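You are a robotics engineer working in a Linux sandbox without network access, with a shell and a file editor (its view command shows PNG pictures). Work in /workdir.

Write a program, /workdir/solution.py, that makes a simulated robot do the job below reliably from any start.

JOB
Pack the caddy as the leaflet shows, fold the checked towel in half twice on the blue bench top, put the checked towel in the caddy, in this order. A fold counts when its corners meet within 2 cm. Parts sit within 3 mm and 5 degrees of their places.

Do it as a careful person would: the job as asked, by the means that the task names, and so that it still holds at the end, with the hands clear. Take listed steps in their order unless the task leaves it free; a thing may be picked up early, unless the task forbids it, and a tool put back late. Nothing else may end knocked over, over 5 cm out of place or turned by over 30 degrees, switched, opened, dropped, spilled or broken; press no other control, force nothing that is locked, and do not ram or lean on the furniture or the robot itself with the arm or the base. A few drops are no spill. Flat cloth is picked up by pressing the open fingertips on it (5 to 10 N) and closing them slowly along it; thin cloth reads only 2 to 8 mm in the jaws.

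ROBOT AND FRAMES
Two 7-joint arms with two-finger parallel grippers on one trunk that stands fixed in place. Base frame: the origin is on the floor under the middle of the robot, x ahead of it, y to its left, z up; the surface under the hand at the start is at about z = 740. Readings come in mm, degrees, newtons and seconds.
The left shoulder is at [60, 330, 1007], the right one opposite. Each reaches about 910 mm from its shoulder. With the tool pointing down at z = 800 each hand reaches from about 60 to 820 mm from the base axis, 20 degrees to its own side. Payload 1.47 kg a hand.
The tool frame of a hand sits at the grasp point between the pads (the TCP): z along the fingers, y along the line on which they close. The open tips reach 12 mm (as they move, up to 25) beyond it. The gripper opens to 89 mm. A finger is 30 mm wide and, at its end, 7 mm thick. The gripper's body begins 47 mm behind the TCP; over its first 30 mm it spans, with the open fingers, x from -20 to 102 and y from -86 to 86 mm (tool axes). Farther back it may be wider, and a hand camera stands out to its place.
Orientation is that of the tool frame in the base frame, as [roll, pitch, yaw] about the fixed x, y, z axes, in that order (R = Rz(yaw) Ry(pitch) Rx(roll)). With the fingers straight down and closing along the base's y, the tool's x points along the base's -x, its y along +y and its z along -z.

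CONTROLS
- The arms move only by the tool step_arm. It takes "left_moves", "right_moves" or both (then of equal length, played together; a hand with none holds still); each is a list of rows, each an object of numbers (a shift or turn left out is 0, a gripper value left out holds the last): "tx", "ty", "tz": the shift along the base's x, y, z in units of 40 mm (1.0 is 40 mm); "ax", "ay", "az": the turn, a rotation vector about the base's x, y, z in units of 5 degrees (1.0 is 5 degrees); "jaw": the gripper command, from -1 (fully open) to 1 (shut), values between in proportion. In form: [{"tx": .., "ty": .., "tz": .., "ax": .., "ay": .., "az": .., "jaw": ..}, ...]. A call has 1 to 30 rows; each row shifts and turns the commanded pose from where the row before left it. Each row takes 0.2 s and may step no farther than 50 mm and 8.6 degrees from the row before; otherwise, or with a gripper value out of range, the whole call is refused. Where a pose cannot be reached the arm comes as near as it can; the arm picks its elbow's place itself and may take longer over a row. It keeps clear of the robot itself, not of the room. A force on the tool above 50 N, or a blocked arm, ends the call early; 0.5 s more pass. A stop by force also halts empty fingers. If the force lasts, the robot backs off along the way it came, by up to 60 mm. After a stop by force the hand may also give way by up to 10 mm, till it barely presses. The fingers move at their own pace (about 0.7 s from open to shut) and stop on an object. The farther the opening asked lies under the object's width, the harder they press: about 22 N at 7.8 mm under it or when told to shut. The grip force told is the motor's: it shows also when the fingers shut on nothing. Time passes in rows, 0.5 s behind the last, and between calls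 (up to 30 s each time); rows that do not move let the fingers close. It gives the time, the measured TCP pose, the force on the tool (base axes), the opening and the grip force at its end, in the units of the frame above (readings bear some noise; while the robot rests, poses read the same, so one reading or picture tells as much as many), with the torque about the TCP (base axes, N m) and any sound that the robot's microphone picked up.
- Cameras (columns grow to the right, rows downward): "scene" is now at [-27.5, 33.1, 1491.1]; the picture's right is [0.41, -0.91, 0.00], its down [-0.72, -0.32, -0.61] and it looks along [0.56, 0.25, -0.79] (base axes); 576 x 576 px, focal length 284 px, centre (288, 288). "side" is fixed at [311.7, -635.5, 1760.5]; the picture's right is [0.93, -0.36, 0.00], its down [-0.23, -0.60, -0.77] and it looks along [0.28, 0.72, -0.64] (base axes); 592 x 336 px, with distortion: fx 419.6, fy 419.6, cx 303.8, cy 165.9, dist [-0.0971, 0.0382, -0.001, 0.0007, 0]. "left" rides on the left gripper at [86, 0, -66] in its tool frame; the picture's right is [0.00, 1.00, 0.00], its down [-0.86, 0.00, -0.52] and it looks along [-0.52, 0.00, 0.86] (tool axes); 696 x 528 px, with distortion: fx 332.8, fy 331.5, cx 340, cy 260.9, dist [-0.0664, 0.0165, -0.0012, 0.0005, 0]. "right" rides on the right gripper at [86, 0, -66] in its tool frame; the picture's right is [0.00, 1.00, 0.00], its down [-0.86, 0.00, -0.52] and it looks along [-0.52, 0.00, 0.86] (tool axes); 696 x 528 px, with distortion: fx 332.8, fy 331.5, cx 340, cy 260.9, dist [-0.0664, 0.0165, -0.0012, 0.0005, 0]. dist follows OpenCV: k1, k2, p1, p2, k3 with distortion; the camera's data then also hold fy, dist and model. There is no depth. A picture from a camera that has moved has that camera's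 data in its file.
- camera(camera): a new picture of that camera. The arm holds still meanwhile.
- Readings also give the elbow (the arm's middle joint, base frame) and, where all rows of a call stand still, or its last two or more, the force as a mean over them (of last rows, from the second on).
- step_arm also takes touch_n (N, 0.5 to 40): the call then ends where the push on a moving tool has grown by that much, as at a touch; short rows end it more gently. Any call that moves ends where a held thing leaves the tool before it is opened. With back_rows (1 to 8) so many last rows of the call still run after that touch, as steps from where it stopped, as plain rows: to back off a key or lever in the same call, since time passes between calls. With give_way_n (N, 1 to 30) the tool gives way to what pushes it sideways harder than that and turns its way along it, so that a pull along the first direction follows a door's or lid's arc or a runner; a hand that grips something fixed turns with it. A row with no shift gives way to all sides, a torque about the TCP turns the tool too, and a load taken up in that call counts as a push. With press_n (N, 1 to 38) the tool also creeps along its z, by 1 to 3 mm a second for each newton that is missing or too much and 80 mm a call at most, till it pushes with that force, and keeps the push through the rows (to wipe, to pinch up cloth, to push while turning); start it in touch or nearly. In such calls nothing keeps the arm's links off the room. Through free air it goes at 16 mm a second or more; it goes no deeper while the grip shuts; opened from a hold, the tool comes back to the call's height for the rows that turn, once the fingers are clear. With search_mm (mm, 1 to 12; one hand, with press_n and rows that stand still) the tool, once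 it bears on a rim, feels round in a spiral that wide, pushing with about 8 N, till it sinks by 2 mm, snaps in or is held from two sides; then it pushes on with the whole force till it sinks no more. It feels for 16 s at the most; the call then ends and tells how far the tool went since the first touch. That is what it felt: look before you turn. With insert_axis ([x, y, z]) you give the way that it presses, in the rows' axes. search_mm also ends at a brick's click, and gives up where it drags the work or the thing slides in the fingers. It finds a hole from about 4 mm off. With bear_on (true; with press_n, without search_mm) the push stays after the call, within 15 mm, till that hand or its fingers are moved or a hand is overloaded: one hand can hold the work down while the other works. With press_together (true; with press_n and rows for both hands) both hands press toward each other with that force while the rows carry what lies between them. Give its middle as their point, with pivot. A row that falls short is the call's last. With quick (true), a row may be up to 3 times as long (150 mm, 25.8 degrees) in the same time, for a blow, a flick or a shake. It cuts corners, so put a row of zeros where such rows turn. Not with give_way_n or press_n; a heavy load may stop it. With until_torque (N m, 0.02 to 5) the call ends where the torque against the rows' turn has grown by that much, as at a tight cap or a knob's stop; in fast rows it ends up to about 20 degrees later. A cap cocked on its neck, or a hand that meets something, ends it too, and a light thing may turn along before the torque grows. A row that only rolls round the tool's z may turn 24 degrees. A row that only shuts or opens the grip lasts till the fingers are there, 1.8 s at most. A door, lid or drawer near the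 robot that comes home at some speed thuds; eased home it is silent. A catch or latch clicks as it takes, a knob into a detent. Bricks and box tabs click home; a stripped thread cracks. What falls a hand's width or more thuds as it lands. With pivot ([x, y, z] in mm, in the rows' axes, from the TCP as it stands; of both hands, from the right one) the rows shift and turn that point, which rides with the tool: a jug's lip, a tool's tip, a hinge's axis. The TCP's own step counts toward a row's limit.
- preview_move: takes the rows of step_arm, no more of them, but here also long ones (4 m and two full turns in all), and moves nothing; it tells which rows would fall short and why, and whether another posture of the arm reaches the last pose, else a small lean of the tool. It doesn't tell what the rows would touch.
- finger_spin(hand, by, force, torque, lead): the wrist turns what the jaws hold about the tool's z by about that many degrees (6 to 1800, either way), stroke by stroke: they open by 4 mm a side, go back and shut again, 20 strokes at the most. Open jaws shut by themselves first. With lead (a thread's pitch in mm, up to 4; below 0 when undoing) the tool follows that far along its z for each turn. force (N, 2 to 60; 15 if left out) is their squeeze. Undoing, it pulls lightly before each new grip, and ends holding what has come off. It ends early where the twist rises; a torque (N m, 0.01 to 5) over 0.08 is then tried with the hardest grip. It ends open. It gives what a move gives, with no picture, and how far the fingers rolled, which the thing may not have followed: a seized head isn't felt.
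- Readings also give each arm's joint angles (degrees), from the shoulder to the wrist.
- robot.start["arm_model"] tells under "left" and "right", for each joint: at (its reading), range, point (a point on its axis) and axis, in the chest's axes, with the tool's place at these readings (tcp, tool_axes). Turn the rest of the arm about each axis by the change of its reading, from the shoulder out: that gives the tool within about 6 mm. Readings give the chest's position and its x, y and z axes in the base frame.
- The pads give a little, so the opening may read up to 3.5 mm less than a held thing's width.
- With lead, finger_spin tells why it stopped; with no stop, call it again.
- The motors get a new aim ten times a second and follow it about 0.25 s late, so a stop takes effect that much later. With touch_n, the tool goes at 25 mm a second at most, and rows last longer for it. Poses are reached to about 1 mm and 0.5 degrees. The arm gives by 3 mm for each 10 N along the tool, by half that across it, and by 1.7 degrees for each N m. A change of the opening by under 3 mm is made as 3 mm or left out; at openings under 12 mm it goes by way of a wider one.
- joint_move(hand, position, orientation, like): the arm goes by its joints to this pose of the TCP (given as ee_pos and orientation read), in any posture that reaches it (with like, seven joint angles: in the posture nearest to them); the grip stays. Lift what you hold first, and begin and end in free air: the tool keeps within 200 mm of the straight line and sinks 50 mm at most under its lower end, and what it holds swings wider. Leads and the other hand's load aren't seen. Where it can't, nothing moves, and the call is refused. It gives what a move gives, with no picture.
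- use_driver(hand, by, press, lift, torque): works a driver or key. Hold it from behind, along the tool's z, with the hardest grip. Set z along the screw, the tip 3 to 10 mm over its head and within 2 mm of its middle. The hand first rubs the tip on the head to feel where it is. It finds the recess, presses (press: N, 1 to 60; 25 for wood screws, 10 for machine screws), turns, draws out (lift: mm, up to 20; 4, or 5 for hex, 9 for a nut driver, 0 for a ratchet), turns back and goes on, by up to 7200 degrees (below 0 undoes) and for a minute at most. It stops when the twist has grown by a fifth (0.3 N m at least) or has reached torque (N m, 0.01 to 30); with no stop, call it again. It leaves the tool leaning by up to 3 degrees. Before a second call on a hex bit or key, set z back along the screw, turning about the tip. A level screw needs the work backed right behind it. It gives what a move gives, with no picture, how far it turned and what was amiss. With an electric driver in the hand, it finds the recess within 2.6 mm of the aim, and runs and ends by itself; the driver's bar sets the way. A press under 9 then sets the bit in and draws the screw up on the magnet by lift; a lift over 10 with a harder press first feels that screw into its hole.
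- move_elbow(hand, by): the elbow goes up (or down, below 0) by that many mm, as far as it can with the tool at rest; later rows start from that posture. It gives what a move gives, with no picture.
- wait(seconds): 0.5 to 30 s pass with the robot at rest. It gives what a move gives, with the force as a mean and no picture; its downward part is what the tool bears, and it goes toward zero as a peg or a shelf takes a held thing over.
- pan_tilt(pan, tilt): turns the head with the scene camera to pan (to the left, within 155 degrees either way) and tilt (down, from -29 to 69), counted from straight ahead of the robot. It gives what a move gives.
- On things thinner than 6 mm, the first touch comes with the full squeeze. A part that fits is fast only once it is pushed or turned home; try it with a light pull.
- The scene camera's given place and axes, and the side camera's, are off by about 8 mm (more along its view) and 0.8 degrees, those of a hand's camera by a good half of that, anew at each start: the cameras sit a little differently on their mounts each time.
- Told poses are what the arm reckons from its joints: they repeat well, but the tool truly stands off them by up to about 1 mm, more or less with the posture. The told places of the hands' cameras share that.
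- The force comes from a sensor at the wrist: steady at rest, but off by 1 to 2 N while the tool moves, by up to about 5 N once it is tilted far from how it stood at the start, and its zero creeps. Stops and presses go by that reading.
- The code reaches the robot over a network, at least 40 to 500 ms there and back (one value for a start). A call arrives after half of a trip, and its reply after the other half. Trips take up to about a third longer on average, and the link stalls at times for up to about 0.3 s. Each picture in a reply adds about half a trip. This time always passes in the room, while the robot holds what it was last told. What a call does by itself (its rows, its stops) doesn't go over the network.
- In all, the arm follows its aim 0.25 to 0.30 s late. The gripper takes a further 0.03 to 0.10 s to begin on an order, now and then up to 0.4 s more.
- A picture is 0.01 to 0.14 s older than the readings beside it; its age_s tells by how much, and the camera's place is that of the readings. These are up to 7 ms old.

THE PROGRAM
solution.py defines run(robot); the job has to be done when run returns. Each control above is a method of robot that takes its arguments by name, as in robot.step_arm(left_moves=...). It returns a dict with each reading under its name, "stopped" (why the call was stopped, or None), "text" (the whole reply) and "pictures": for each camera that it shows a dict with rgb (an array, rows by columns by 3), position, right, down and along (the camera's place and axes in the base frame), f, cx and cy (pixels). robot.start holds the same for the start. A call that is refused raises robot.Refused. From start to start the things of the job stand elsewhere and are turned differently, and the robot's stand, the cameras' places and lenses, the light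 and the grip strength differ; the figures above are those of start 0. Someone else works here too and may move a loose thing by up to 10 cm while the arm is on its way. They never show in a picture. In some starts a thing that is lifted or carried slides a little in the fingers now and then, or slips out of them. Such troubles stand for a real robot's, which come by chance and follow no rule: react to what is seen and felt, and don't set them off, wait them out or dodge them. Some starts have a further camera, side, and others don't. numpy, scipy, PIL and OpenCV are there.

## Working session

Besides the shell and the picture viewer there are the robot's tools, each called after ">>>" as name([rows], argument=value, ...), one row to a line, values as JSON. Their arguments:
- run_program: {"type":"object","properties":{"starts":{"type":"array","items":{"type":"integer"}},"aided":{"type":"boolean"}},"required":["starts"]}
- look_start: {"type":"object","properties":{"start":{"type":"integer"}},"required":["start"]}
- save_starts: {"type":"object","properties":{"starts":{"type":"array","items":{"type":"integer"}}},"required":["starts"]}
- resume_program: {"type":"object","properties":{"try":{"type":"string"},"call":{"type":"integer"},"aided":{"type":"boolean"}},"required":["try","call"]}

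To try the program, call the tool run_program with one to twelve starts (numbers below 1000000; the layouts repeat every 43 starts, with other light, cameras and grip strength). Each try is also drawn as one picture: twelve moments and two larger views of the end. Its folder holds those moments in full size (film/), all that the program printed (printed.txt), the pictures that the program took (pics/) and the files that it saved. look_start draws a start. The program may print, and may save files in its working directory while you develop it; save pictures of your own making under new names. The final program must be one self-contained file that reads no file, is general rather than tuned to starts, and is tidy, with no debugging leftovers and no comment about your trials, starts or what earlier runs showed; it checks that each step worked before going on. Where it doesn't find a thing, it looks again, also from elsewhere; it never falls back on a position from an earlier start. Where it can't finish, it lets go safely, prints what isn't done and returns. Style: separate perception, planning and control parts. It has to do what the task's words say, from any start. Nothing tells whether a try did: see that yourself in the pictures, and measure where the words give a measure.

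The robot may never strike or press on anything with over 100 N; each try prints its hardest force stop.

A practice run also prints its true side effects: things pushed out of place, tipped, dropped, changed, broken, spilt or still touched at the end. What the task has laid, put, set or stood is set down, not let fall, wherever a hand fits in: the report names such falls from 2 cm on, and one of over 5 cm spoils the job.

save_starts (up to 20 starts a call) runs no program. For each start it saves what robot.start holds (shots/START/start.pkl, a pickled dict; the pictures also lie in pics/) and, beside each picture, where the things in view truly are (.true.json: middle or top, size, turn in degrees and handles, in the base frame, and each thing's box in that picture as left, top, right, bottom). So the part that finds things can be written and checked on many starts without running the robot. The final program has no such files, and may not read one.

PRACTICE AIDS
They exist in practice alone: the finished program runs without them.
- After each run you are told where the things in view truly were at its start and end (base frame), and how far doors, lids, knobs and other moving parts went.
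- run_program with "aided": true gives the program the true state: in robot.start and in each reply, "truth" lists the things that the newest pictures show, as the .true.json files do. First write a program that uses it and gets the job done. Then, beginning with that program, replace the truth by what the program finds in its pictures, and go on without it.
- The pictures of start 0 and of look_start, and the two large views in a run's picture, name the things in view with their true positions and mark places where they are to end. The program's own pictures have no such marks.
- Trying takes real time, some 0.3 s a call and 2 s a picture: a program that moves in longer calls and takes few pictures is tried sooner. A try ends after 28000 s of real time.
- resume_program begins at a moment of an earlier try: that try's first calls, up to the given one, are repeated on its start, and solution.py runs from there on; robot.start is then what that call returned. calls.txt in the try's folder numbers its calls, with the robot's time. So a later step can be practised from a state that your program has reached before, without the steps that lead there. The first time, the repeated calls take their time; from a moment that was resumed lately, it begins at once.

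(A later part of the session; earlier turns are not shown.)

```bash
cd /workdir; cat src/b2_caddy.py src/b3_parts.py
```

```text
# ======================================================================================
# Perception: the caddy, and the camera's place on the hand
# ======================================================================================

def outline_caddy(views, middle, reach, yaws):
    """The score and the rough frame of the caddy, from its wooden outline, which looks the same half a turn on."""
    x, y = CADDY_HALF
    pattern = [("wood", 2, rectangle(-x, x, -y, y))]
    for side in (-1, 1):
        for weight, width in ((1, -15), (-1, 15)):
            pattern += [("wood", weight, rectangle(side * x, side * (x + width), -y, y)),
                        ("wood", weight, rectangle(-x, x, side * y, side * (y + width)))]
    return find_pattern(views, pattern, middle, reach, BLOCK_Z, yaws)[0]


def caddy_edges(view, caddy, packed):
    """The caddy's edges as (points, ways across them, the image that falls that way), in its own frame."""
    ring = np.array([heading(angle) for angle in range(0, 360, 10)])
    empty = [kind for kind in KINDS if not kind.on_peg and kind not in packed]
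    rims = [at_height(np.array(kind.seat) + ring * (kind.profile[0][1] + HOLE_PLAY), BLOCK_Z) for kind in empty]
    eye = caddy.to_local(view.position)
    sides, outwards = [], []
    for axis in (0, 1):
        for sign in (-1, 1):
            points = np.zeros((24, 3))
            points[:, axis] = sign * CADDY_HALF[axis]
            points[:, 1 - axis] = np.linspace(-0.92, 0.92, 24) * CADDY_HALF[1 - axis]
            if sign * eye[axis] < CADDY_HALF[axis]:
                points[:, 2] = np.where(points[:, 1] < BLOCK_FROM_Y, WALL_Z, BLOCK_Z)
            sides.append(points)
            outwards.append(np.tile(sign * np.eye(3)[axis], (24, 1)))
    edges = [(np.concatenate(sides), np.concatenate(outwards), view.rgb[..., 0] - view.rgb[..., 2])]
    if rims:
        edges.append((np.concatenate(rims), np.tile(at_height(-ring, 0), (len(rims), 1)), view.rgb[..., 0].copy()))
    return edges


def beside_parts(view, parts, grow=3):
    free = view.free.copy()
    for part in parts:
        view.paint(free, part.points, 0.0, grow)
    return free


def fit_caddy(views, scene, spans, mount=None):
    """Fits the caddy's edges to the pictures; given a mount, also the camera's place on the hand.
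    Gives the caddy, how much higher it seems than it should, the mount and the share of edges that fit."""
    caddy = scene.caddy
    values = np.concatenate([[caddy.x, caddy.y, caddy.yaw, 0], [] if mount is None else mount])
    frees = [beside_parts(view, scene.parts) for view in views]
    edges = [caddy_edges(view, caddy, scene.packed) for view in views]
    trust = np.array([0, 0, 0, 0.3] if mount is None else [0, 0, 0, 0, 0.1, 0.1, 0.1, 1, 1, 1])

    def place(values, points):
        if mount is not None:
            for view in views:
                view.remount(values[4:])
        return at_height(Frame(*values[:3]).to_base(points), points[:, 2] + values[3])

    def misses(values, matches):
        return np.concatenate([np.sum((view.project(place(values, points)) - pixels) * normals, 1)
                               for view, points, pixels, normals in matches] + [values * trust])

    for span in spans:
        matches, in_sight = [], 0
        for view, free, view_edges in zip(views, frees, edges):
            for points, across, image in view_edges:
                across = at_height(across[:, :2] @ Frame(*values[:3]).axes, 0)
                pixels, normals, found, visible = find_edges(view, image, free, place(values, points), across, span)
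                matches.append((view, points[found], pixels[found], normals[found]))
                in_sight += visible.sum()
        values = least_squares(misses, values, args=(matches,), loss="cauchy", f_scale=max(0.5, span / 6), max_nfev=12).x
    fitting = np.sum(np.abs(misses(values, matches)[:-len(values)]) < 1.2)
    return Frame(*values[:3]), values[3], values[4:], fitting / max(in_sight, 30)


# ======================================================================================
# Perception: the parts
# ======================================================================================

@lru_cache(maxsize=None)
def model_of(kind):
    """A part as seen from its own x side. The skin: points, normals as long as their patches are large, colours.
    The rims: points, the normals of the two faces that meet there, colours. The flanks: radii, heights, colours."""
    skin, rims, flanks = [], [], []
    sections = kind.sections

    def normal(section, radial):
        return unit(radial * (section[1] - section[0]) + UP * (section[2] - section[3]))

    for index, section in enumerate(sections):
        bottom, top, lower, upper, colour = section
        if colour is None:
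            continue
        following = sections[index + 1] if index + 1 < len(sections) else (top, top + 1, 0, 0, None)
        count = int(np.ceil((top - bottom) / 8))
        for share in (np.arange(count) + 0.5) / count:
            radius, height = lower + (upper - lower) * share, bottom + (top - bottom) * share
            flanks += [(side * radius, height, colour) for side in (-1, 1) if top - bottom > 5]
            for radial in at_height([heading(angle) for angle in (-60, -30, 0, 30, 60)], 0):
                skin.append((radial * radius + UP * height, normal(section, radial) * radius * (top - bottom) / count * 0.6, colour))
        for index_round, radial in enumerate(at_height([heading(angle) for angle in range(0, 360, 15)], 0)):
            ends = [(top, upper, following[2], UP)] * (upper - following[2] > 2) + [(0, lower, 0, -UP)] * (index == 0)
            for height, outer, inner, outward_axis in ends:
                rims.append((radial * outer + UP * height, normal(section, radial), outward_axis, colour))
                if index_round % 2:
                    ring = radial * (0.78 * outer + 0.22 * inner) + UP * height
                    skin.append((ring, outward_axis * (outer ** 2 - inner ** 2) * np.pi / 12, colour))
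            if upper - following[2] <= 2 and colour != following[4] and index_round % 2:
                rims.append((radial * upper + UP * top, normal(section, radial), normal(following, radial), colour))
    return [[np.array(column) for column in zip(*rows)] for rows in (skin, rims, flanks)]


def judge_part(view, free, kind, feet, axes, floor):
    """For each placing of a part: how well the picture agrees with it, and what share of it is in sight.
    What lies below floor is hidden."""
    (skin, normals, skin_colours), (rims, first, second, rim_colours), (radii, heights, flank_colours) = model_of(kind)
    side = unit(np.cross(axes, view.position - feet))
    basis = np.stack([np.cross(side, axes), side, axes], 1)
    eye = np.einsum("nij,nj->ni", basis, view.position - feet)[:, None]

    def locate(points):
        placed = feet[:, None] + points @ basis
        pixels = view.project(placed)
        return pixels, view.sample(free, pixels), placed[..., 2] > floor - 1

    def likeness(pixels, colours):
        values = np.zeros(pixels.shape[:-1])
        for colour in set(colours):
            values[:, colours == colour] = view.sample(view.likeness(colour), pixels[:, colours == colour])
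        return values

    def mean(values, weights):
        return np.sum(values * weights, 1) / np.maximum(weights.sum(1), 1e-3)

    pixels, seen, bare = locate(skin)
    facing = np.maximum(np.sum(normals * unit(eye - skin), -1), 0) * bare
    inside = mean(likeness(pixels, skin_colours), facing * seen)
    in_sight = mean(seen, facing)

    grazing = np.clip(np.abs(radii) / np.maximum(eye[..., 0], 1), 0, 1)
    flank_normals = np.stack([grazing, np.sign(radii) * np.sqrt(1 - grazing ** 2), 0 * grazing], -1)
    faces = [np.sum(face * (eye - rims), -1) > 0 for face in (first, second)]
    steepness = eye[..., 0] / np.linalg.norm(eye - UP * heights[:, None], axis=-1) * (grazing < 1)
    count = len(feet)
    points = np.concatenate([np.tile(rims, (count, 1, 1)), flank_normals * np.abs(radii)[:, None] + UP * heights[:, None]], 1)
    tangents = np.concatenate([unit(np.cross(rims, UP)), np.tile(UP, (len(radii), 1))])
    outwards = np.concatenate([np.tile(unit(first + second), (count, 1, 1)), flank_normals], 1)
    shown = np.concatenate([faces[0] | faces[1], 2 * steepness], 1)
    outline = np.concatenate([faces[0] ^ faces[1], 2 * steepness], 1)
    pixels, seen, bare = locate(points)
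    x, y = np.moveaxis(unit(view.project(feet[:, None] + (points + tangents) @ basis) - pixels), -1, 0)
    xx, xy, yy = np.moveaxis(view.sample(view.slopes, pixels), -1, 0)
    across, along = (np.sqrt(np.abs(value)) for value in (xx * y * y - 2 * xy * x * y + yy * x * x, xx * x * x + 2 * xy * x * y + yy * y * y))
    sharpness = np.maximum(across - along, 0)
    edges = mean(sharpness / (sharpness + 0.12), shown * seen * bare)
    pixels, seen, bare = locate(points + 4 * outwards)
    outside = mean(likeness(pixels, np.concatenate([rim_colours, flank_colours])), outline * seen)
    return 0.6 * (inside - outside) + edges, in_sight


def rate_part(sights, kind, feet, axes, floor=-50.0):
    """The agreement of the (view, free pixels) pairs with each placing of a part."""
    judged = np.array([judge_part(view, free, kind, feet, axes, floor) for view, free in sights])
    return np.sum(judged[:, 0] * judged[:, 1], 0) / (judged[:, 1].sum(0) + 0.12)


def climb(rate, start, steps, rounds=(1, 1, 0.5, 0.5, 0.25, 0.25, 0.12)):
    """Improves values by ever finer grids round them. Gives their rating and the values."""
    grid = np.array(list(product((0, -1, 1, -2, 2), repeat=len(steps)))) * steps
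    for share in rounds:
        ratings = rate(start + grid * share)
        start = start + grid[np.argmax(ratings)] * share
    return ratings.max(), start


def sights_of(views, parts, near=None):
    """The views, each with its pixels that are not taken by the parts; given a point, only by those in front of it."""
    return [(view, beside_parts(view, [part for part in parts if near is None
                                       or length(part.middle - view.position) < length(near - view.position)]))
            for view in views]


def placings(kind, values, ground, stance):
    """Feet and axes of a part that stands (stance 1) or is upside down (-1) at rows of (x, y),
    or lies (0) with its mark at rows of (x, y, azimuth)."""
    if stance:
        return at_height(values, ground + kind.height * (stance < 0)), np.tile(UP * stance, (len(values), 1))
    axes = at_height(heading(values[:, 2]).T, 0)
    return at_height(values, ground + kind.radius) - axes * kind.mark[1], axes


def refine_part(sights, part, floor=-50.0):
    """The rating and the better place of a part that rests at its present height."""
    kind, stance = part.kind, round(part.axis[2])
    guess = part.foot[:2] if stance else [*(part.foot + part.axis * kind.mark[1])[:2], bearing(part.axis)]
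    rating, values = climb(lambda rows: rate_part(sights, kind, *placings(kind, rows, part.ground, stance), floor),
                           np.array(guess), (2, 2, 5)[:len(guess)])
    feet, axes = placings(kind, values[None], part.ground, stance)
    return rating, Part(kind, feet[0], axes[0])


def share_in_sight(sights, part, floor=-50.0):
    return max(judge_part(view, free, part.kind, part.foot[None], part.axis[None], floor)[1][0] for view, free in sights)


def search_part(sights, kind, spots, stance):
    """The rating and the place of the part in this stance at one of the spots (x, y, height of the ground)."""
    colour, height = kind.mark
    marks = spots + UP * (kind.radius, height, kind.height - height)[stance]
    near_marks = marks[:, None] + 0.8 * kind.grip_radius * at_height(heading(np.arange(0, 360, 90)).T, 0)
    votes = 0
    for view, free in sights:
        likeness = cv2.dilate(view.likeness(colour), np.ones((5, 5))) * free
        votes += np.column_stack([view.sample(likeness, view.project(near_marks)).mean(1), view.sample(free, view.project(marks))])
    shares = votes[:, 0] / (votes[:, 1] + 0.2)
    best = np.argsort(-shares)[:2500 if stance else 300]
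    spots = spots[best[shares[best] > 0.15]]
    if not len(spots):
        return 0.0, None
    if not stance:
        spots = np.array([(x, y, azimuth, z) for x, y, z in spots for azimuth in range(0, 360, 20)])
    feet, axes = placings(kind, spots[:, :-1], spots[:, -1], stance)
    ratings = rate_part(sights, kind, feet, axes)
    results = []
    while len(results) < 4 and ratings.max() > 0:
        best = np.argmax(ratings)
        results.append(refine_part(sights, Part(kind, feet[best], axes[best])))
        ratings[(np.linalg.norm(feet - feet[best], axis=1) < 14) & (axes @ axes[best] > 0.8)] = 0
    return max(results, key=lambda result: result[0], default=(0.0, None))


def refine_held_part(view, part):
    """The rating and the place of a held part, which may have slid and turned between the pads."""
    grip = (view.pose[:3] - part.foot) @ part.axis
    sideways = np.cross(axes_of(view.pose)[:, 1], part.axis)

    def place(rows):
        slide, shift, turn = np.pad(rows, ((0, 0), (0, 3 - rows.shape[1]))).T[..., None]
        axes = part.axis * np.cos(np.radians(turn)) + sideways * np.sin(np.radians(turn))
        return part.foot + part.axis * grip + sideways * shift - axes * (grip + slide), axes

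    def rate(rows):
        return rate_part([(view, view.free)], part.kind, *place(rows))

    def search(steps, *ranges):
        guesses = np.array(list(product(*ranges)), float)
        return max((climb(rate, guess, steps) for guess in guesses[np.argsort(-rate(guesses))[:3]]), key=lambda result: result[0])

    near = np.array(list(product((-1.5, 0, 1.5), repeat=2)))
    slides, shifts = range(-12, int(part.kind.height - grip) + 20, 3), range(-9, 10, 3)
    fits = [(rate(near).max(), np.zeros(2)), search((1.5, 1.5), slides, shifts),
            search((1.5, 1.5, 2), slides, shifts, range(-30, 31, 6))]
    rating, values = max(zip(fits, (0, 0.1, 0.27)), key=lambda item: item[0][0] - item[1])[0]
    feet, axes = place(values[None])
    return rating, Part(part.kind, feet[0], axes[0])
```

```bash
cd /workdir; cat src/b4_bench.py src/c_plan.py
```

```text
# ======================================================================================
# Perception: the bench, the leaflet and the towel
# ======================================================================================

def find_bench_corner(views):
    """The bench's near right corner, if its edges show. Their paint may be worn, so brightness has the last word."""
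    near, right = -200, -300
    pattern = [("bench", 1, rectangle(near, near + 12, right, 400)), ("bench", -1, rectangle(near - 15, near, right, 400)),
               ("bench", -1, rectangle(near - 70, near - 20, right, 400)), ("cloth", -1, rectangle(near - 70, near - 20, right, 400)),
               ("bench", 1, rectangle(near, 300, right, right + 12)), ("bench", -1, rectangle(near, 300, right - 15, right))]
    corner = find_pattern(views, pattern, WORK_MIDDLE - (120, 90), 150, 0, [0])[0][1].to_base((near, right))
    for axis, channels, worn in ((0, (1, 1, 1), 10), (1, (0, 0, 1), 0)):
        across = -np.eye(3)[axis]
        points = at_height(corner, 0) + across * worn + np.arange(20, 700, 4)[:, None] * np.eye(3)[1 - axis]
        places = []
        for view in views:
            bare = view.free * (cv2.dilate(view.likeness("check"), np.ones((9, 9))) < 0.5)
            pixels, _, found, _ = find_edges(view, view.rgb @ np.float32(channels), bare.astype(np.float32), points,
                                             np.tile(across, (len(points), 1)), 9)
            places.extend(view.on_plane(pixels[found], 0)[:, axis])
        agreeing = np.abs(np.subtract.outer(places, places)) < 1.5
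        if len(places) < 20 or agreeing.sum(1).max() < 20:
            return None
        corner[axis] = np.mean(np.array(places)[agreeing[agreeing.sum(1).argmax()]])
    return corner


def find_leaflet(views):
    """The score and the frame of the leaflet: the middle of its front edge, with x pointing to its back."""
    half = LEAFLET_HALF_WIDTH
    pattern = [("white", 2, rectangle(2, 14, -half, half)), ("white", -2, rectangle(-20, -3, -half, half))]
    for side in (-1, 1):
        pattern += [("white", 0.5, rectangle(2, 14, side * (half - 40), side * (half - 3))),
                    ("white", -0.5, rectangle(-4, 8, side * (half + 8), side * (half + 45)))]
    return find_pattern(views, pattern, WORK_MIDDLE + (80, 350), 260, 0, range(-30, 31, 2))[0]


def find_towel(views, middle, reach, z, scale=1.5):
    """Points on the outline of the checked cloth, if there is any within reach of middle."""
    def disc(diameter):
        return cv2.getStructuringElement(cv2.MORPH_ELLIPSE, (int(diameter / scale) | 1,) * 2)

    cloth, red = ((from_above(views, colour, middle, reach, z, scale) > 0).astype(np.uint8) for colour in ("cloth", "check"))
    cloth = cv2.morphologyEx(cloth & cv2.dilate(red, disc(60)), cv2.MORPH_CLOSE, disc(7))
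    count, patches = cv2.connectedComponents(cv2.morphologyEx(cloth, cv2.MORPH_OPEN, disc(5)))
    reds = np.bincount(patches[(red > 0) & (patches > 0)], minlength=count) * scale ** 2
    if reds.max() < 2000:
        return None
    outline = max(cv2.findContours((patches == reds.argmax()).astype(np.uint8), cv2.RETR_EXTERNAL, cv2.CHAIN_APPROX_NONE)[0], key=len)
    return (outline[:, 0, ::-1] - len(patches) // 2) * scale + middle[:2]


def shows_all_round(views, outline, z):
    """Whether the pictures show what lies just outside the outline, so that it is not cut short."""
    outside = at_height(outline + 5 * unit(outline - outline.mean(0)), z)
    return np.mean(sum(view.sample(view.free, view.project(outside)) for view in views) < 0.5) < 0.01


@dataclass(frozen=True)
class Cloth:
    """The smallest rectangle round the towel, and the towel's corners, from (-x, -y) round to (-x, +y)."""
    frame: Frame
    size: np.ndarray
    corners: np.ndarray

    @staticmethod
    def around(outline, yaw):
        """The rectangle's x is the side that points most nearly along yaw."""
        box = cv2.boxPoints(cv2.minAreaRect(outline.astype(np.float32)))
        frame = Frame(*box.mean(0), yaw + (bearing(box[1] - box[0]) - yaw + 45) % 90 - 45)
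        local = frame.to_local(outline)
        return Cloth(frame, np.ptp(local, axis=0), outline[np.argmax(local @ rectangle(-1, 1, -1, 1).T, 0)])
# ======================================================================================
# Planning
# ======================================================================================

def hand_points(opening):
    """Points on the fingers, the gripper, its camera and the wrist, in the tool frame."""
    outline = finger_outline(opening)
    along = np.concatenate([np.linspace(a, b, 5)[:-1] for a, b in zip(outline, outline[1:])])
    pad = [(15, opening / 2, tip_reach(opening) - back) for back in (0, 13, 26, 39)]
    fingers = [(across * x, side * y, z) for x, y, z in [*along, *pad] for across in (-1, -.5, 0, .5, 1) for side in (-1, 1)]
    wrist = [(*(heading(angle) * radius), z) for angle in range(0, 360, 24)
             for z, radius in ((-125, 42), (-150, 46), (-180, 48), (-210, 55), (-250, 65), (-300, 65))]
    return np.concatenate([fingers, wrist, box_points((-22, -50, -120), (22, 50, -47), 15),
                           box_points((-56, -20, -120), (-30, 20, -77), 14), box_points((20, -24, -112), (76, 24, -84), 19),
                           box_points((74, -46, -98), (112, 46, -57), 14)])


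@dataclass
class Scene:
    """What is known of the bench, and how much room there is over it."""
    corner: np.ndarray = None
    caddy: Frame = None
    leaflet: Frame = None
    towel: Cloth = None
    loose: dict = field(default_factory=dict)
    packed: list = field(default_factory=list)

    @property
    def parts(self):
        return [*self.loose.values(), *(seated(kind, self.caddy) for kind in self.packed)]

    def without(self, kind):
        return replace(self, loose={other: part for other, part in self.loose.items() if other != kind})

    def spots(self, spacing):
        """A grid over the bench, with the height of what a part would rest on."""
        grid = np.stack(np.meshgrid(*(np.arange(low, low + size, spacing) for low, size in zip(self.corner, BENCH_SIZE))), -1)
        spots = at_height(grid.reshape(-1, 2), 0.0)
        if self.towel:
            spots[np.all(np.abs(self.towel.frame.to_local(spots)) < self.towel.size / 2, 1), 2] = TOWEL_Z
        local = self.caddy.to_local(spots)
        inside = np.all(np.abs(local) < CADDY_HALF, 1)
        spots[inside, 2] = np.where(local[inside, 1] > BLOCK_FROM_Y, BLOCK_Z, FLOOR_Z)
        local = self.leaflet.to_local(spots)
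        return spots[(local[:, 0] < 0) | (np.abs(local[:, 1]) > LEAFLET_HALF_WIDTH)]

    def room(self, points):
        """The distance from each point to the nearest thing that stands on the bench."""
        z = points[..., 2]
        gaps = [np.full(z.shape, 200.0)]

        def prism(outside, top):
            gaps.append(np.hypot(np.maximum(outside, 0), np.maximum(z - top, 0)))

        def beyond(local, middle, half):
            return np.linalg.norm(np.maximum(np.abs(local - middle) - half, 0), axis=-1)

        for part in self.parts:
            if not part.lying:
                distance = np.linalg.norm(points[..., :2] - part.middle[:2], axis=-1)
                for bottom, top, lower, upper, _ in part.kind.sections:
                    prism(distance - max(lower, upper), part.foot[2] + max(bottom * part.axis[2], top * part.axis[2]))
            else:
                local = Frame(*part.middle[:2], bearing(part.axis)).to_local(points)
                prism(beyond(local, 0, (part.kind.height / 2, part.kind.radius)), part.points[:, 2].max())
        if self.caddy:
            local = self.caddy.to_local(points)
            inside = np.min(np.array(TRAY_HALF) - np.abs(local - TRAY_MIDDLE), axis=-1)
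            prism(np.maximum(beyond(local, 0, CADDY_HALF), inside), np.where(local[..., 1] < BLOCK_FROM_Y + 2, WALL_Z, BLOCK_Z))
            peg = next(kind.seat for kind in KINDS if kind.on_peg)
            prism(np.linalg.norm(local - peg, axis=-1) - PEG_RADIUS, PEG_Z)
        if self.leaflet:
            local = self.leaflet.to_local(points)
            front = np.clip(z, 0, LEAFLET_HEIGHT) * LEAFLET_LEAN / LEAFLET_HEIGHT
            outside = np.hypot(np.maximum(np.maximum(0.89 * (front - local[..., 0]), local[..., 0] - LEAFLET_DEPTH), 0),
                               np.maximum(np.abs(local[..., 1]) - LEAFLET_HALF_WIDTH, 0))
            prism(outside - 10, LEAFLET_HEIGHT + 10)
        if self.towel:
            prism(beyond(self.towel.frame.to_local(points), 0, self.towel.size / 2), 3)
        return np.min(gaps, 0)

    def clearance(self, poses, points, spare=0):
        """For each pose, the least room left round points of the tool frame; those within spare of the
        TCP's own plane may come 6 mm nearer."""
        placed = np.array([pose[:3] + points @ axes_of(pose).T for pose in poses])
        near = points[:, 2] > -spare
        room = self.room(placed)
        room = np.minimum(np.where(near & (room > 1.5), room + 6 * (placed[..., 2] > BLOCK_Z), room),
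                          np.where(near, 200, placed[..., 2]))
        return room.min(1)


def reach_to_spare(hand, pose):
    """How much longer the arm is than the pose needs; below zero it is out of reach."""
    along = axes_of(pose)[:, 2]
    to_shoulder = SHOULDER[hand] - (pose[:3] - 247 * along)
    axial = to_shoulder @ along
    stretch = np.hypot(axial, length(to_shoulder - axial * along) - 76)
    return min(640 - stretch, stretch - 170)


def outward(hand, point):
    """The azimuth at which the wrist's last joint is in the middle of its range."""
    return bearing(np.asarray(point)[:2] - SHOULDER[hand][:2])


def look_pose(target, azimuth, tilt, distance):
    """The pose from which the hand's camera sees the target a little above the picture's middle."""
    pose = pose_of(0, 0, 0, azimuth, tilt)
    pose[:3] = target - axes_of(pose) @ (CAMERA_IN_HAND + distance * np.array([-0.36, 0, 0.933]))
    return pose


def holding_pose(part, azimuth, tilt):
    """The pose that has the part between the pads, 12 mm from their tips. The fingers' lowest corner is at
    a standing part's tip height, or under a lying part's axis; then the azimuth snaps to that axis."""
    kind, lean = part.kind, np.radians(tilt)
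    corner = 12 * np.cos(lean) + 15 * abs(np.sin(lean))
    if part.lying:
        azimuth += (bearing(part.axis) - azimuth + 90) % 180 - 90
        point = at_height(part.foot + part.axis * (kind.tip_height + 17), part.ground + max(2.5, kind.radius - 15) + corner)
    else:
        point = at_height(part.middle, part.ground + kind.tip_height + corner)
    pose = pose_of(*point, azimuth, tilt)
    pose[:3] -= axes_of(pose)[:, 2] * (tip_reach(2 * kind.grip_radius) - 12)
    return pose


def resting_pose(part, grasp, spot, azimuth, lean=0):
    """The pose, at this azimuth, that rests the part which is held at grasp on a spot, leaning toward the azimuth:
    by 0 it stands, by 90 either way it lies and by 180 it is upside down."""
    in_hand = part.axis @ axes_of(grasp)
    pose = pose_of(0, 0, 0, azimuth, wrap(np.degrees(np.arctan2(in_hand[0], -in_hand[2])) - lean))
    turned = part.carried(grasp, pose)
    pose[:3] = spot - at_height(turned.middle, turned.ground)
    return pose


def approach_opening(kind):
    return 2 * kind.grip_radius + 18


def release_opening(kind):
    return 2 * kind.grip_radius + 9


def headroom(part):
    """How far the hand rises from a grasp to be well clear of the part."""
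    return 2 * part.kind.radius + 30 if part.lying else part.kind.height - part.kind.tip_height + 22


def rank_poses(scene, poses, opening, rise):
    """The left hand's poses that are in reach, also rise higher, and clear of the scene, as (score, pose), best first."""
    poses = [pose for pose in poses if abs(pose[3] - outward("left", pose)) < 160
             and min(reach_to_spare("left", pose), reach_to_spare("left", shifted(pose, z=rise))) > 0]
    if not poses:
        return []
    room = scene.clearance(poses, hand_points(opening), spare=1)
    scored = [(min(gap, 16) - 0.02 * abs(pose[3] - outward("left", pose)) + 0.05 * min(reach_to_spare("left", pose), 60)
               - max(0.1 * pose[4], -0.4 * pose[4]), pose) for gap, pose in zip(room, poses) if gap > 4]
    return sorted(scored, key=lambda item: -item[0])


def azimuths(point, step=10):
    return outward("left", point) + np.arange(-140, 141, step)


def rank_grasps(scene, part, tilt):
    others = scene.without(part.kind)
    if 0 < part.ground < FLOOR_Z / 2:
        others = replace(others, towel=None)
    choices = outward("left", part.middle) + np.array([-180, 0, 180]) if part.lying else azimuths(part.foot)
    return rank_poses(others, [holding_pose(part, azimuth, tilt) for azimuth in choices], approach_opening(part.kind), 90)


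@dataclass(frozen=True)
class Transfer:
    """A way to move a part: it is grasped, and rested on a spot as resting_pose has it."""
    score: float
    part: Part
    grasp: np.ndarray
    spot: np.ndarray
    azimuth: float
    lean: float


def plan_transfers(scene, part, spots, leans=(0,)):
    """The ways to rest a part on one of the spots, best first. One that is laid down points along the arm."""
    plans = []
    for tilt, lean in product((0, 15, 30, 42, 52, 60, 68, -15, -25), leans):
        for (score, grasp), spot in product(rank_grasps(scene, part, tilt)[:2], spots):
            choices = outward("left", spot) + np.arange(-30, 31, 15) if abs(lean) == 90 else azimuths(spot)
            if -45 < resting_pose(part, grasp, spot, 0, lean)[4] < 80:
                poses = [resting_pose(part, grasp, spot, azimuth, lean) for azimuth in choices]
                plans += [Transfer(score + more, part, grasp, spot, release[3], lean) for more, release
                          in rank_poses(scene.without(part.kind), poses, release_opening(part.kind), 110)[:2]]
    return sorted(plans, key=lambda plan: -plan.score)


def free_spots(scene, count=3):
    """Roomy places within easy reach where a part can wait, well apart from each other."""
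    spots = scene.spots(20)
    spots = spots[(spots[:, 2] < FLOOR_Z) & np.all(spots[:, :2] > scene.corner + 70, 1)]
    scores = np.minimum(replace(scene, towel=None).room(at_height(spots, 15)), 130) - 15 * (spots[:, 2] > 0)
    scores -= 0.4 * np.abs(np.linalg.norm(spots[:, :2] - SHOULDER["left"][:2], axis=1) - 470)
    if scene.towel:
        inside = np.min(scene.towel.size / 2 - np.abs(scene.towel.frame.to_local(spots)), 1)
        scores[(inside > -40) & (inside < 70)] = -np.inf
    chosen = []
    for _ in range(count):
        chosen.append(spots[np.argmax(scores)])
        scores[np.linalg.norm(spots - chosen[-1], axis=1) < 90] = -np.inf
    return chosen


def plan_packing(scene, kind):
    """The ways to make the next move toward packing a kind: its part into its seat; or else to a free spot,
    as near to upright as can be; or else a neighbour out of its way."""
    part = scene.loose[kind]
    plans = plan_transfers(scene, part, [seated(kind, scene.caddy).foot])
    for leans in ((0,), (90, -90), (180,)):
        plans = plans or plan_transfers(scene, part, free_spots(scene), leans)
    for other in sorted(scene.without(kind).loose.values(), key=lambda other: length(other.middle - part.middle)):
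        if not plans and any(rank_grasps(scene.without(other.kind), part, tilt) for tilt in (0, 30, 52)):
            plans = plan_transfers(scene, other, free_spots(scene), (0, 90, -90, 180) if other.lean > 45 else (0,))
    if not plans:
        raise Trouble(f"there is no way to move the {kind.name}")
    return plans


def plan_route(scene, hand, start, goal, points, lowest, margin=18):
    """Poses that lead up from start, across and down to goal, with the points of the tool frame at
    least at the height lowest and clear of the scene while they cross."""
    def floor(pose):
        return lowest - (points @ axes_of(pose)[2]).min()

    routes = []
    level = max(floor(start + (goal - start) * share) for share in np.linspace(0, 1, 5))
    for extra in (0, 30, 60, 100, 150, 200):
        ends = [pose_of(*pose[:2], max(pose[2], level + extra), *pose[3:]) for pose in (start, goal)]
        for pull in (0, 70, 150, 230):
            inward = [shifted(pose, *(-heading(outward(hand, pose)) * min(pull, max(length(pose[:2] - SHOULDER[hand][:2]) - 340, 0))))
                      for pose in ends]
            crossing = [ends[0], *inward, ends[1]] if pull else ends
            routes.append((extra + 0.7 * pull, crossing))
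    fallback = None
    for _, crossing in sorted(routes, key=lambda route: route[0]):
        poses = crossing[:1] + [pose for a, b in zip(crossing, crossing[1:]) for pose in between(a, b, 25, 12)]
        if min(reach_to_spare(hand, pose) for pose in poses) < -4:
            continue
        room = scene.clearance(poses, points)
        if room.min() >= min(margin, room[0] - 1, room[-1] - 1):
            return crossing + [goal]
        if room.min() > 5 and fallback is None:
            fallback = crossing + [goal]
    if fallback is None:
        raise Trouble("there is no free way for the hand")
    return fallback



def tips_at(point, z, azimuth, roll=0.0):
    """The pose that has the shut fingertips at this place."""
    pose = pose_of(*point[:2], z, azimuth, 0, roll)
    pose[:3] -= axes_of(pose)[:, 2] * TIP_LENGTH
    return pose


def plan_first_fold(towel, corner):
    """Both hands pinch the towel's middle line near its ends and lift it, so that the halves hang side by side,
    and lay them down with the right end over the bench's edge. Gives the paths of both hands by stage."""
    left, right = towel.corners[2:].mean(0), towel.corners[:2].mean(0)
    half = length(left - right) / 2 - 25
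    start = np.array([*(left + right) / 2, bearing(left - right) - 90])
    goal = np.array([corner[0] + 179, corner[1] - OVERHANG + half + 25, 0])

    def paths(stations):
        return {hand: [tips_at(place[:2] + side * half * heading(place[2] + 90), z, place[2] - side * 90) for place, z in stations]
                for hand, side in SIDE.items()}

    def along(stations):
        return paths([(goal + (x, 0, 0), z) for x, z in stations])

    return {"approach": paths([(start, 100), (start, 14)]), "touch": paths([(start, -16)]), "peel": paths([(start, 30)]),
            "lift": paths([(place, 160) for place in np.linspace(start, goal + (60, 0, 0), 5)]),
            "lay": along([(75, 135), (55, 105), (-35, 20), (-75, 8)]), "leave": along([(-115, 10), (-115, 150)])}


def plan_second_fold(strip, corner):
    """The right hand takes the strip's overhanging end and turns it over onto the other end. Gives its paths by stage."""
    right, left = strip.frame.to_base([(0, -strip.size[1] / 2), (0, strip.size[1] / 2)])
    start = np.array([right[0], corner[1] - 1.5])
    way = unit(left - right)
    goal = left - way * (start[1] - right[1] + 8)
    turns = np.linspace(0, np.pi, 25)[1:]
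    return {"approach": [tips_at(start - (0, 56), 60, 0, 60), tips_at(start - (0, 46), 10, 0, 60)], "grasp": [tips_at(start, 0, 0, 60)],
            "fold": [tips_at(start + (goal - start) * (1 - np.cos(turn)) / 2, 85 * np.sin(turn) + 12 * turn / np.pi, 0,
                             60 - 72 * turn / np.pi) for turn in turns],
            "leave": [tips_at(goal + way * 35, 12, 0, -6), tips_at(goal + way * 20, 100, 0)]}


def plan_packet_grasp(packet, corner):
    """The left hand takes the folded towel's loose end, which hangs over the bench's near edge. Gives its paths by stage."""
    def path(stations):
        return [tips_at((corner[0] + x, packet.frame.y), z, -90, roll) for x, z, roll in stations]

    return {"approach": path([(64, 150, 0), (0, 90, 36), (-16, 50, 45), (-16, 3, 48)]), "grasp": path([(-1, 0, 54)]),
            "lift": path([(9, 40, 45), (64, 130, 22), (124, 215, 0)])}


def plan_packet_laying(scene, hanging):
    """The paths, by stage, that lay the hanging towel along the caddy's tray."""
    middle, plans = scene.caddy.to_base(TRAY_MIDDLE), []
    ahead = outward("left", middle)
    for way, side in product((scene.caddy.yaw, scene.caddy.yaw + 180), (1, -1)):
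        azimuth = ahead + wrap(way + side * 90 - ahead)

        def path(stations):
            return [tips_at(middle + heading(way) * along, FLOOR_Z + z, azimuth, side * roll) for along, z, roll in stations]

        curve = [(-95 + 153 * gone, 11 + (hanging - 11) * high, 5 + 20 * min(1, 1.5 * high))
                 for gone, high in ((0, 1.05), (0.25, 0.9), (0.5, 0.7), (0.75, 0.42), (0.9, 0.22), (1, 0))]
        plan = {"hover": path([(-95, hanging + 45, 25)]), "lay": path(curve), "leave": path([(84, 15, 5), (88, 36, 5), (88, 110, 0)])}
        poses = sum(plan.values(), [])
        spare = min(reach_to_spare("left", pose) for pose in poses)
        room = scene.clearance(poses, hand_points(30), spare=1).min()
        if spare > 0 and abs(azimuth - ahead) < 150:
            plans.append((min(spare, 30) + 4 * min(room, 12) - 0.1 * abs(azimuth - ahead) - 8 * np.cos(np.radians(way - ahead)), plan))
    if not plans:
        raise Trouble("the tray is out of reach")
    return max(plans, key=lambda plan: plan[0])[1]
```

```bash
cd /workdir; cat src/d_ctrl.py
```

```text
# ======================================================================================
# Control
# ======================================================================================

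def jaw_command(opening):
    return float(np.clip(1 - 2 * opening / FULL_OPENING, -1, 1))


def row_from(start, goal):
    turn = Rotation.from_matrix(axes_of(goal) @ axes_of(start).T).as_rotvec(degrees=True)
    return dict(zip(("tx", "ty", "tz", "ax", "ay", "az"), map(float, [*(goal - start)[:3] / 40, *turn / 5])))


def pause(rows):
    return [{"tx": 0.0}] * rows


class Hands:
    """The two arms, moved by poses."""

    def __init__(self, robot):
        self.robot = robot
        self.level = USUAL_BENCH_HEIGHT
        self.state = robot.wait(seconds=0.5)

    def pose(self, hand):
        position = self.state[f"{hand}_ee_pos"] - UP * self.level
        roll, pitch, yaw = self.state[f"{hand}_orientation"]
        wound = outward(hand, position) + SIDE[hand] * self.state[f"{hand}_joint angles"][6]
        return pose_of(*position, wound + wrap(yaw - wound), -pitch, wrap(roll - 180))

    def opening(self, hand):
        return self.state[f"{hand}_grip_width"]

    def picture(self):
        return self.robot.camera(camera="left")["pictures"]["left"]

    def rows(self, paths, step, turn):
        """Rows that lead each hand through its poses, all hands in time with each other."""
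        rows = {hand: [] for hand in paths}
        current = {hand: self.pose(hand) for hand in paths}
        for goals in zip(*paths.values()):
            count = max(len(between(current[hand], goal, step, turn)) for hand, goal in zip(paths, goals))
            for hand, goal in zip(paths, goals):
                poses = np.linspace(current[hand], goal, count + 1)
                if length(goal - current[hand]) > 0.05 or len(paths) > 1:
                    rows[hand] += [row_from(a, b) for a, b in zip(poses, poses[1:])]
                current[hand] = goal
        return {hand: hand_rows or pause(1) for hand, hand_rows in rows.items()}

    def play(self, rows, **options):
        """Plays rows of any number. Tells why they were stopped, if they were."""
        for first in range(0, len(next(iter(rows.values()))), 30):
            self.state = self.robot.step_arm(**{f"{hand}_moves": rows[hand][first:first + 30] for hand in rows}, **options)
            if self.state["stopped"]:
                break
        return self.state["stopped"]

    def move_both(self, paths, step=40, turn=8, opening=None, settle=0):
        """Moves through free air, and checks the arrival."""
        rows = {hand: hand_rows + pause(settle) for hand, hand_rows in self.rows(paths, step, turn).items()}
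        if opening is not None:
            rows = {hand: [dict(row, jaw=jaw_command(opening)) for row in hand_rows] for hand, hand_rows in rows.items()}
        stopped = self.play(rows)
        if stopped:
            raise Trouble(stopped)
        for hand, path in paths.items():
            miss = self.pose(hand) - path[-1]
            if length(miss[:3]) > 9 or length(wrap(miss[3:])) > 5:
                raise Trouble(f"the {hand} hand did not get to its pose")

    def move(self, hand, *path, **options):
        self.move_both({hand: path}, **options)

    def feel(self, hand, goal, force, step=5):
        """Moves slowly toward goal. Tells whether the hand touched something on the way."""
        return bool(self.play(self.rows({hand: [goal]}, step, 4), touch_n=force))

    def grip(self, hands, openings, **options):
        """Takes the jaws through the openings, one a row."""
        self.play({hand: [{"jaw": jaw_command(opening)} for opening in openings] for hand in hands}, **options)

    def shut(self, hands, start, end, step, **options):
        """Closes the jaws slowly from one opening to another, and then grips."""
        self.grip(hands, [*np.arange(start, end, -step), 0, 0, 0, 0], **options)

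    def holds(self, hand):
        return self.state[f"{hand}_gripper_force"] > 4 and self.opening(hand) > 1

    def push_home(self, hand, radius):
        """Presses down and feels round for a hole, and then lets the hand give way to what is left of the side load."""
        self.play({hand: pause(3)}, press_n=10, search_mm=radius, insert_axis=[0, 0, -1])
        self.play({hand: pause(3)}, give_way_n=2)

    def put_down(self, hand):
        """Lowers what the hand holds till it rests, lets it go and rises."""
        if self.holds(hand):
            pose = self.pose(hand)
            self.feel(hand, pose_of(*pose[:2], TIP_LENGTH + 3, *pose[3:]), 3)
        self.grip([hand], [min(self.opening(hand) + 20, FULL_OPENING)] * 3)
        pose = self.pose(hand)
        rise = max(170 - pose[2], 0)
        inward = -heading(outward(hand, pose)) * max(-reach_to_spare(hand, shifted(pose, z=rise)), 0)
        self.play(self.rows({hand: [shifted(pose, z=rise / 2), shifted(pose, *inward, rise)]}, 20, 8))

    def raise_elbow(self, hand):
        """Brings the elbow back over the arm if it has drifted to the side."""
        pose = self.pose(hand)
        line = unit(pose[:3] - 247 * axes_of(pose)[:, 2] - SHOULDER[hand])
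        elbow = self.state[f"{hand}_elbow"] - UP * self.level - SHOULDER[hand]
        elbow, top = elbow - line * (elbow @ line), unit(UP - line * line[2])
        missing = (length(elbow) - elbow @ top) * top[2]
        if missing > 25:
            try:
                self.state = self.robot.move_elbow(hand=hand, by=float(missing - 5))
            except self.robot.Refused:
                pass
```

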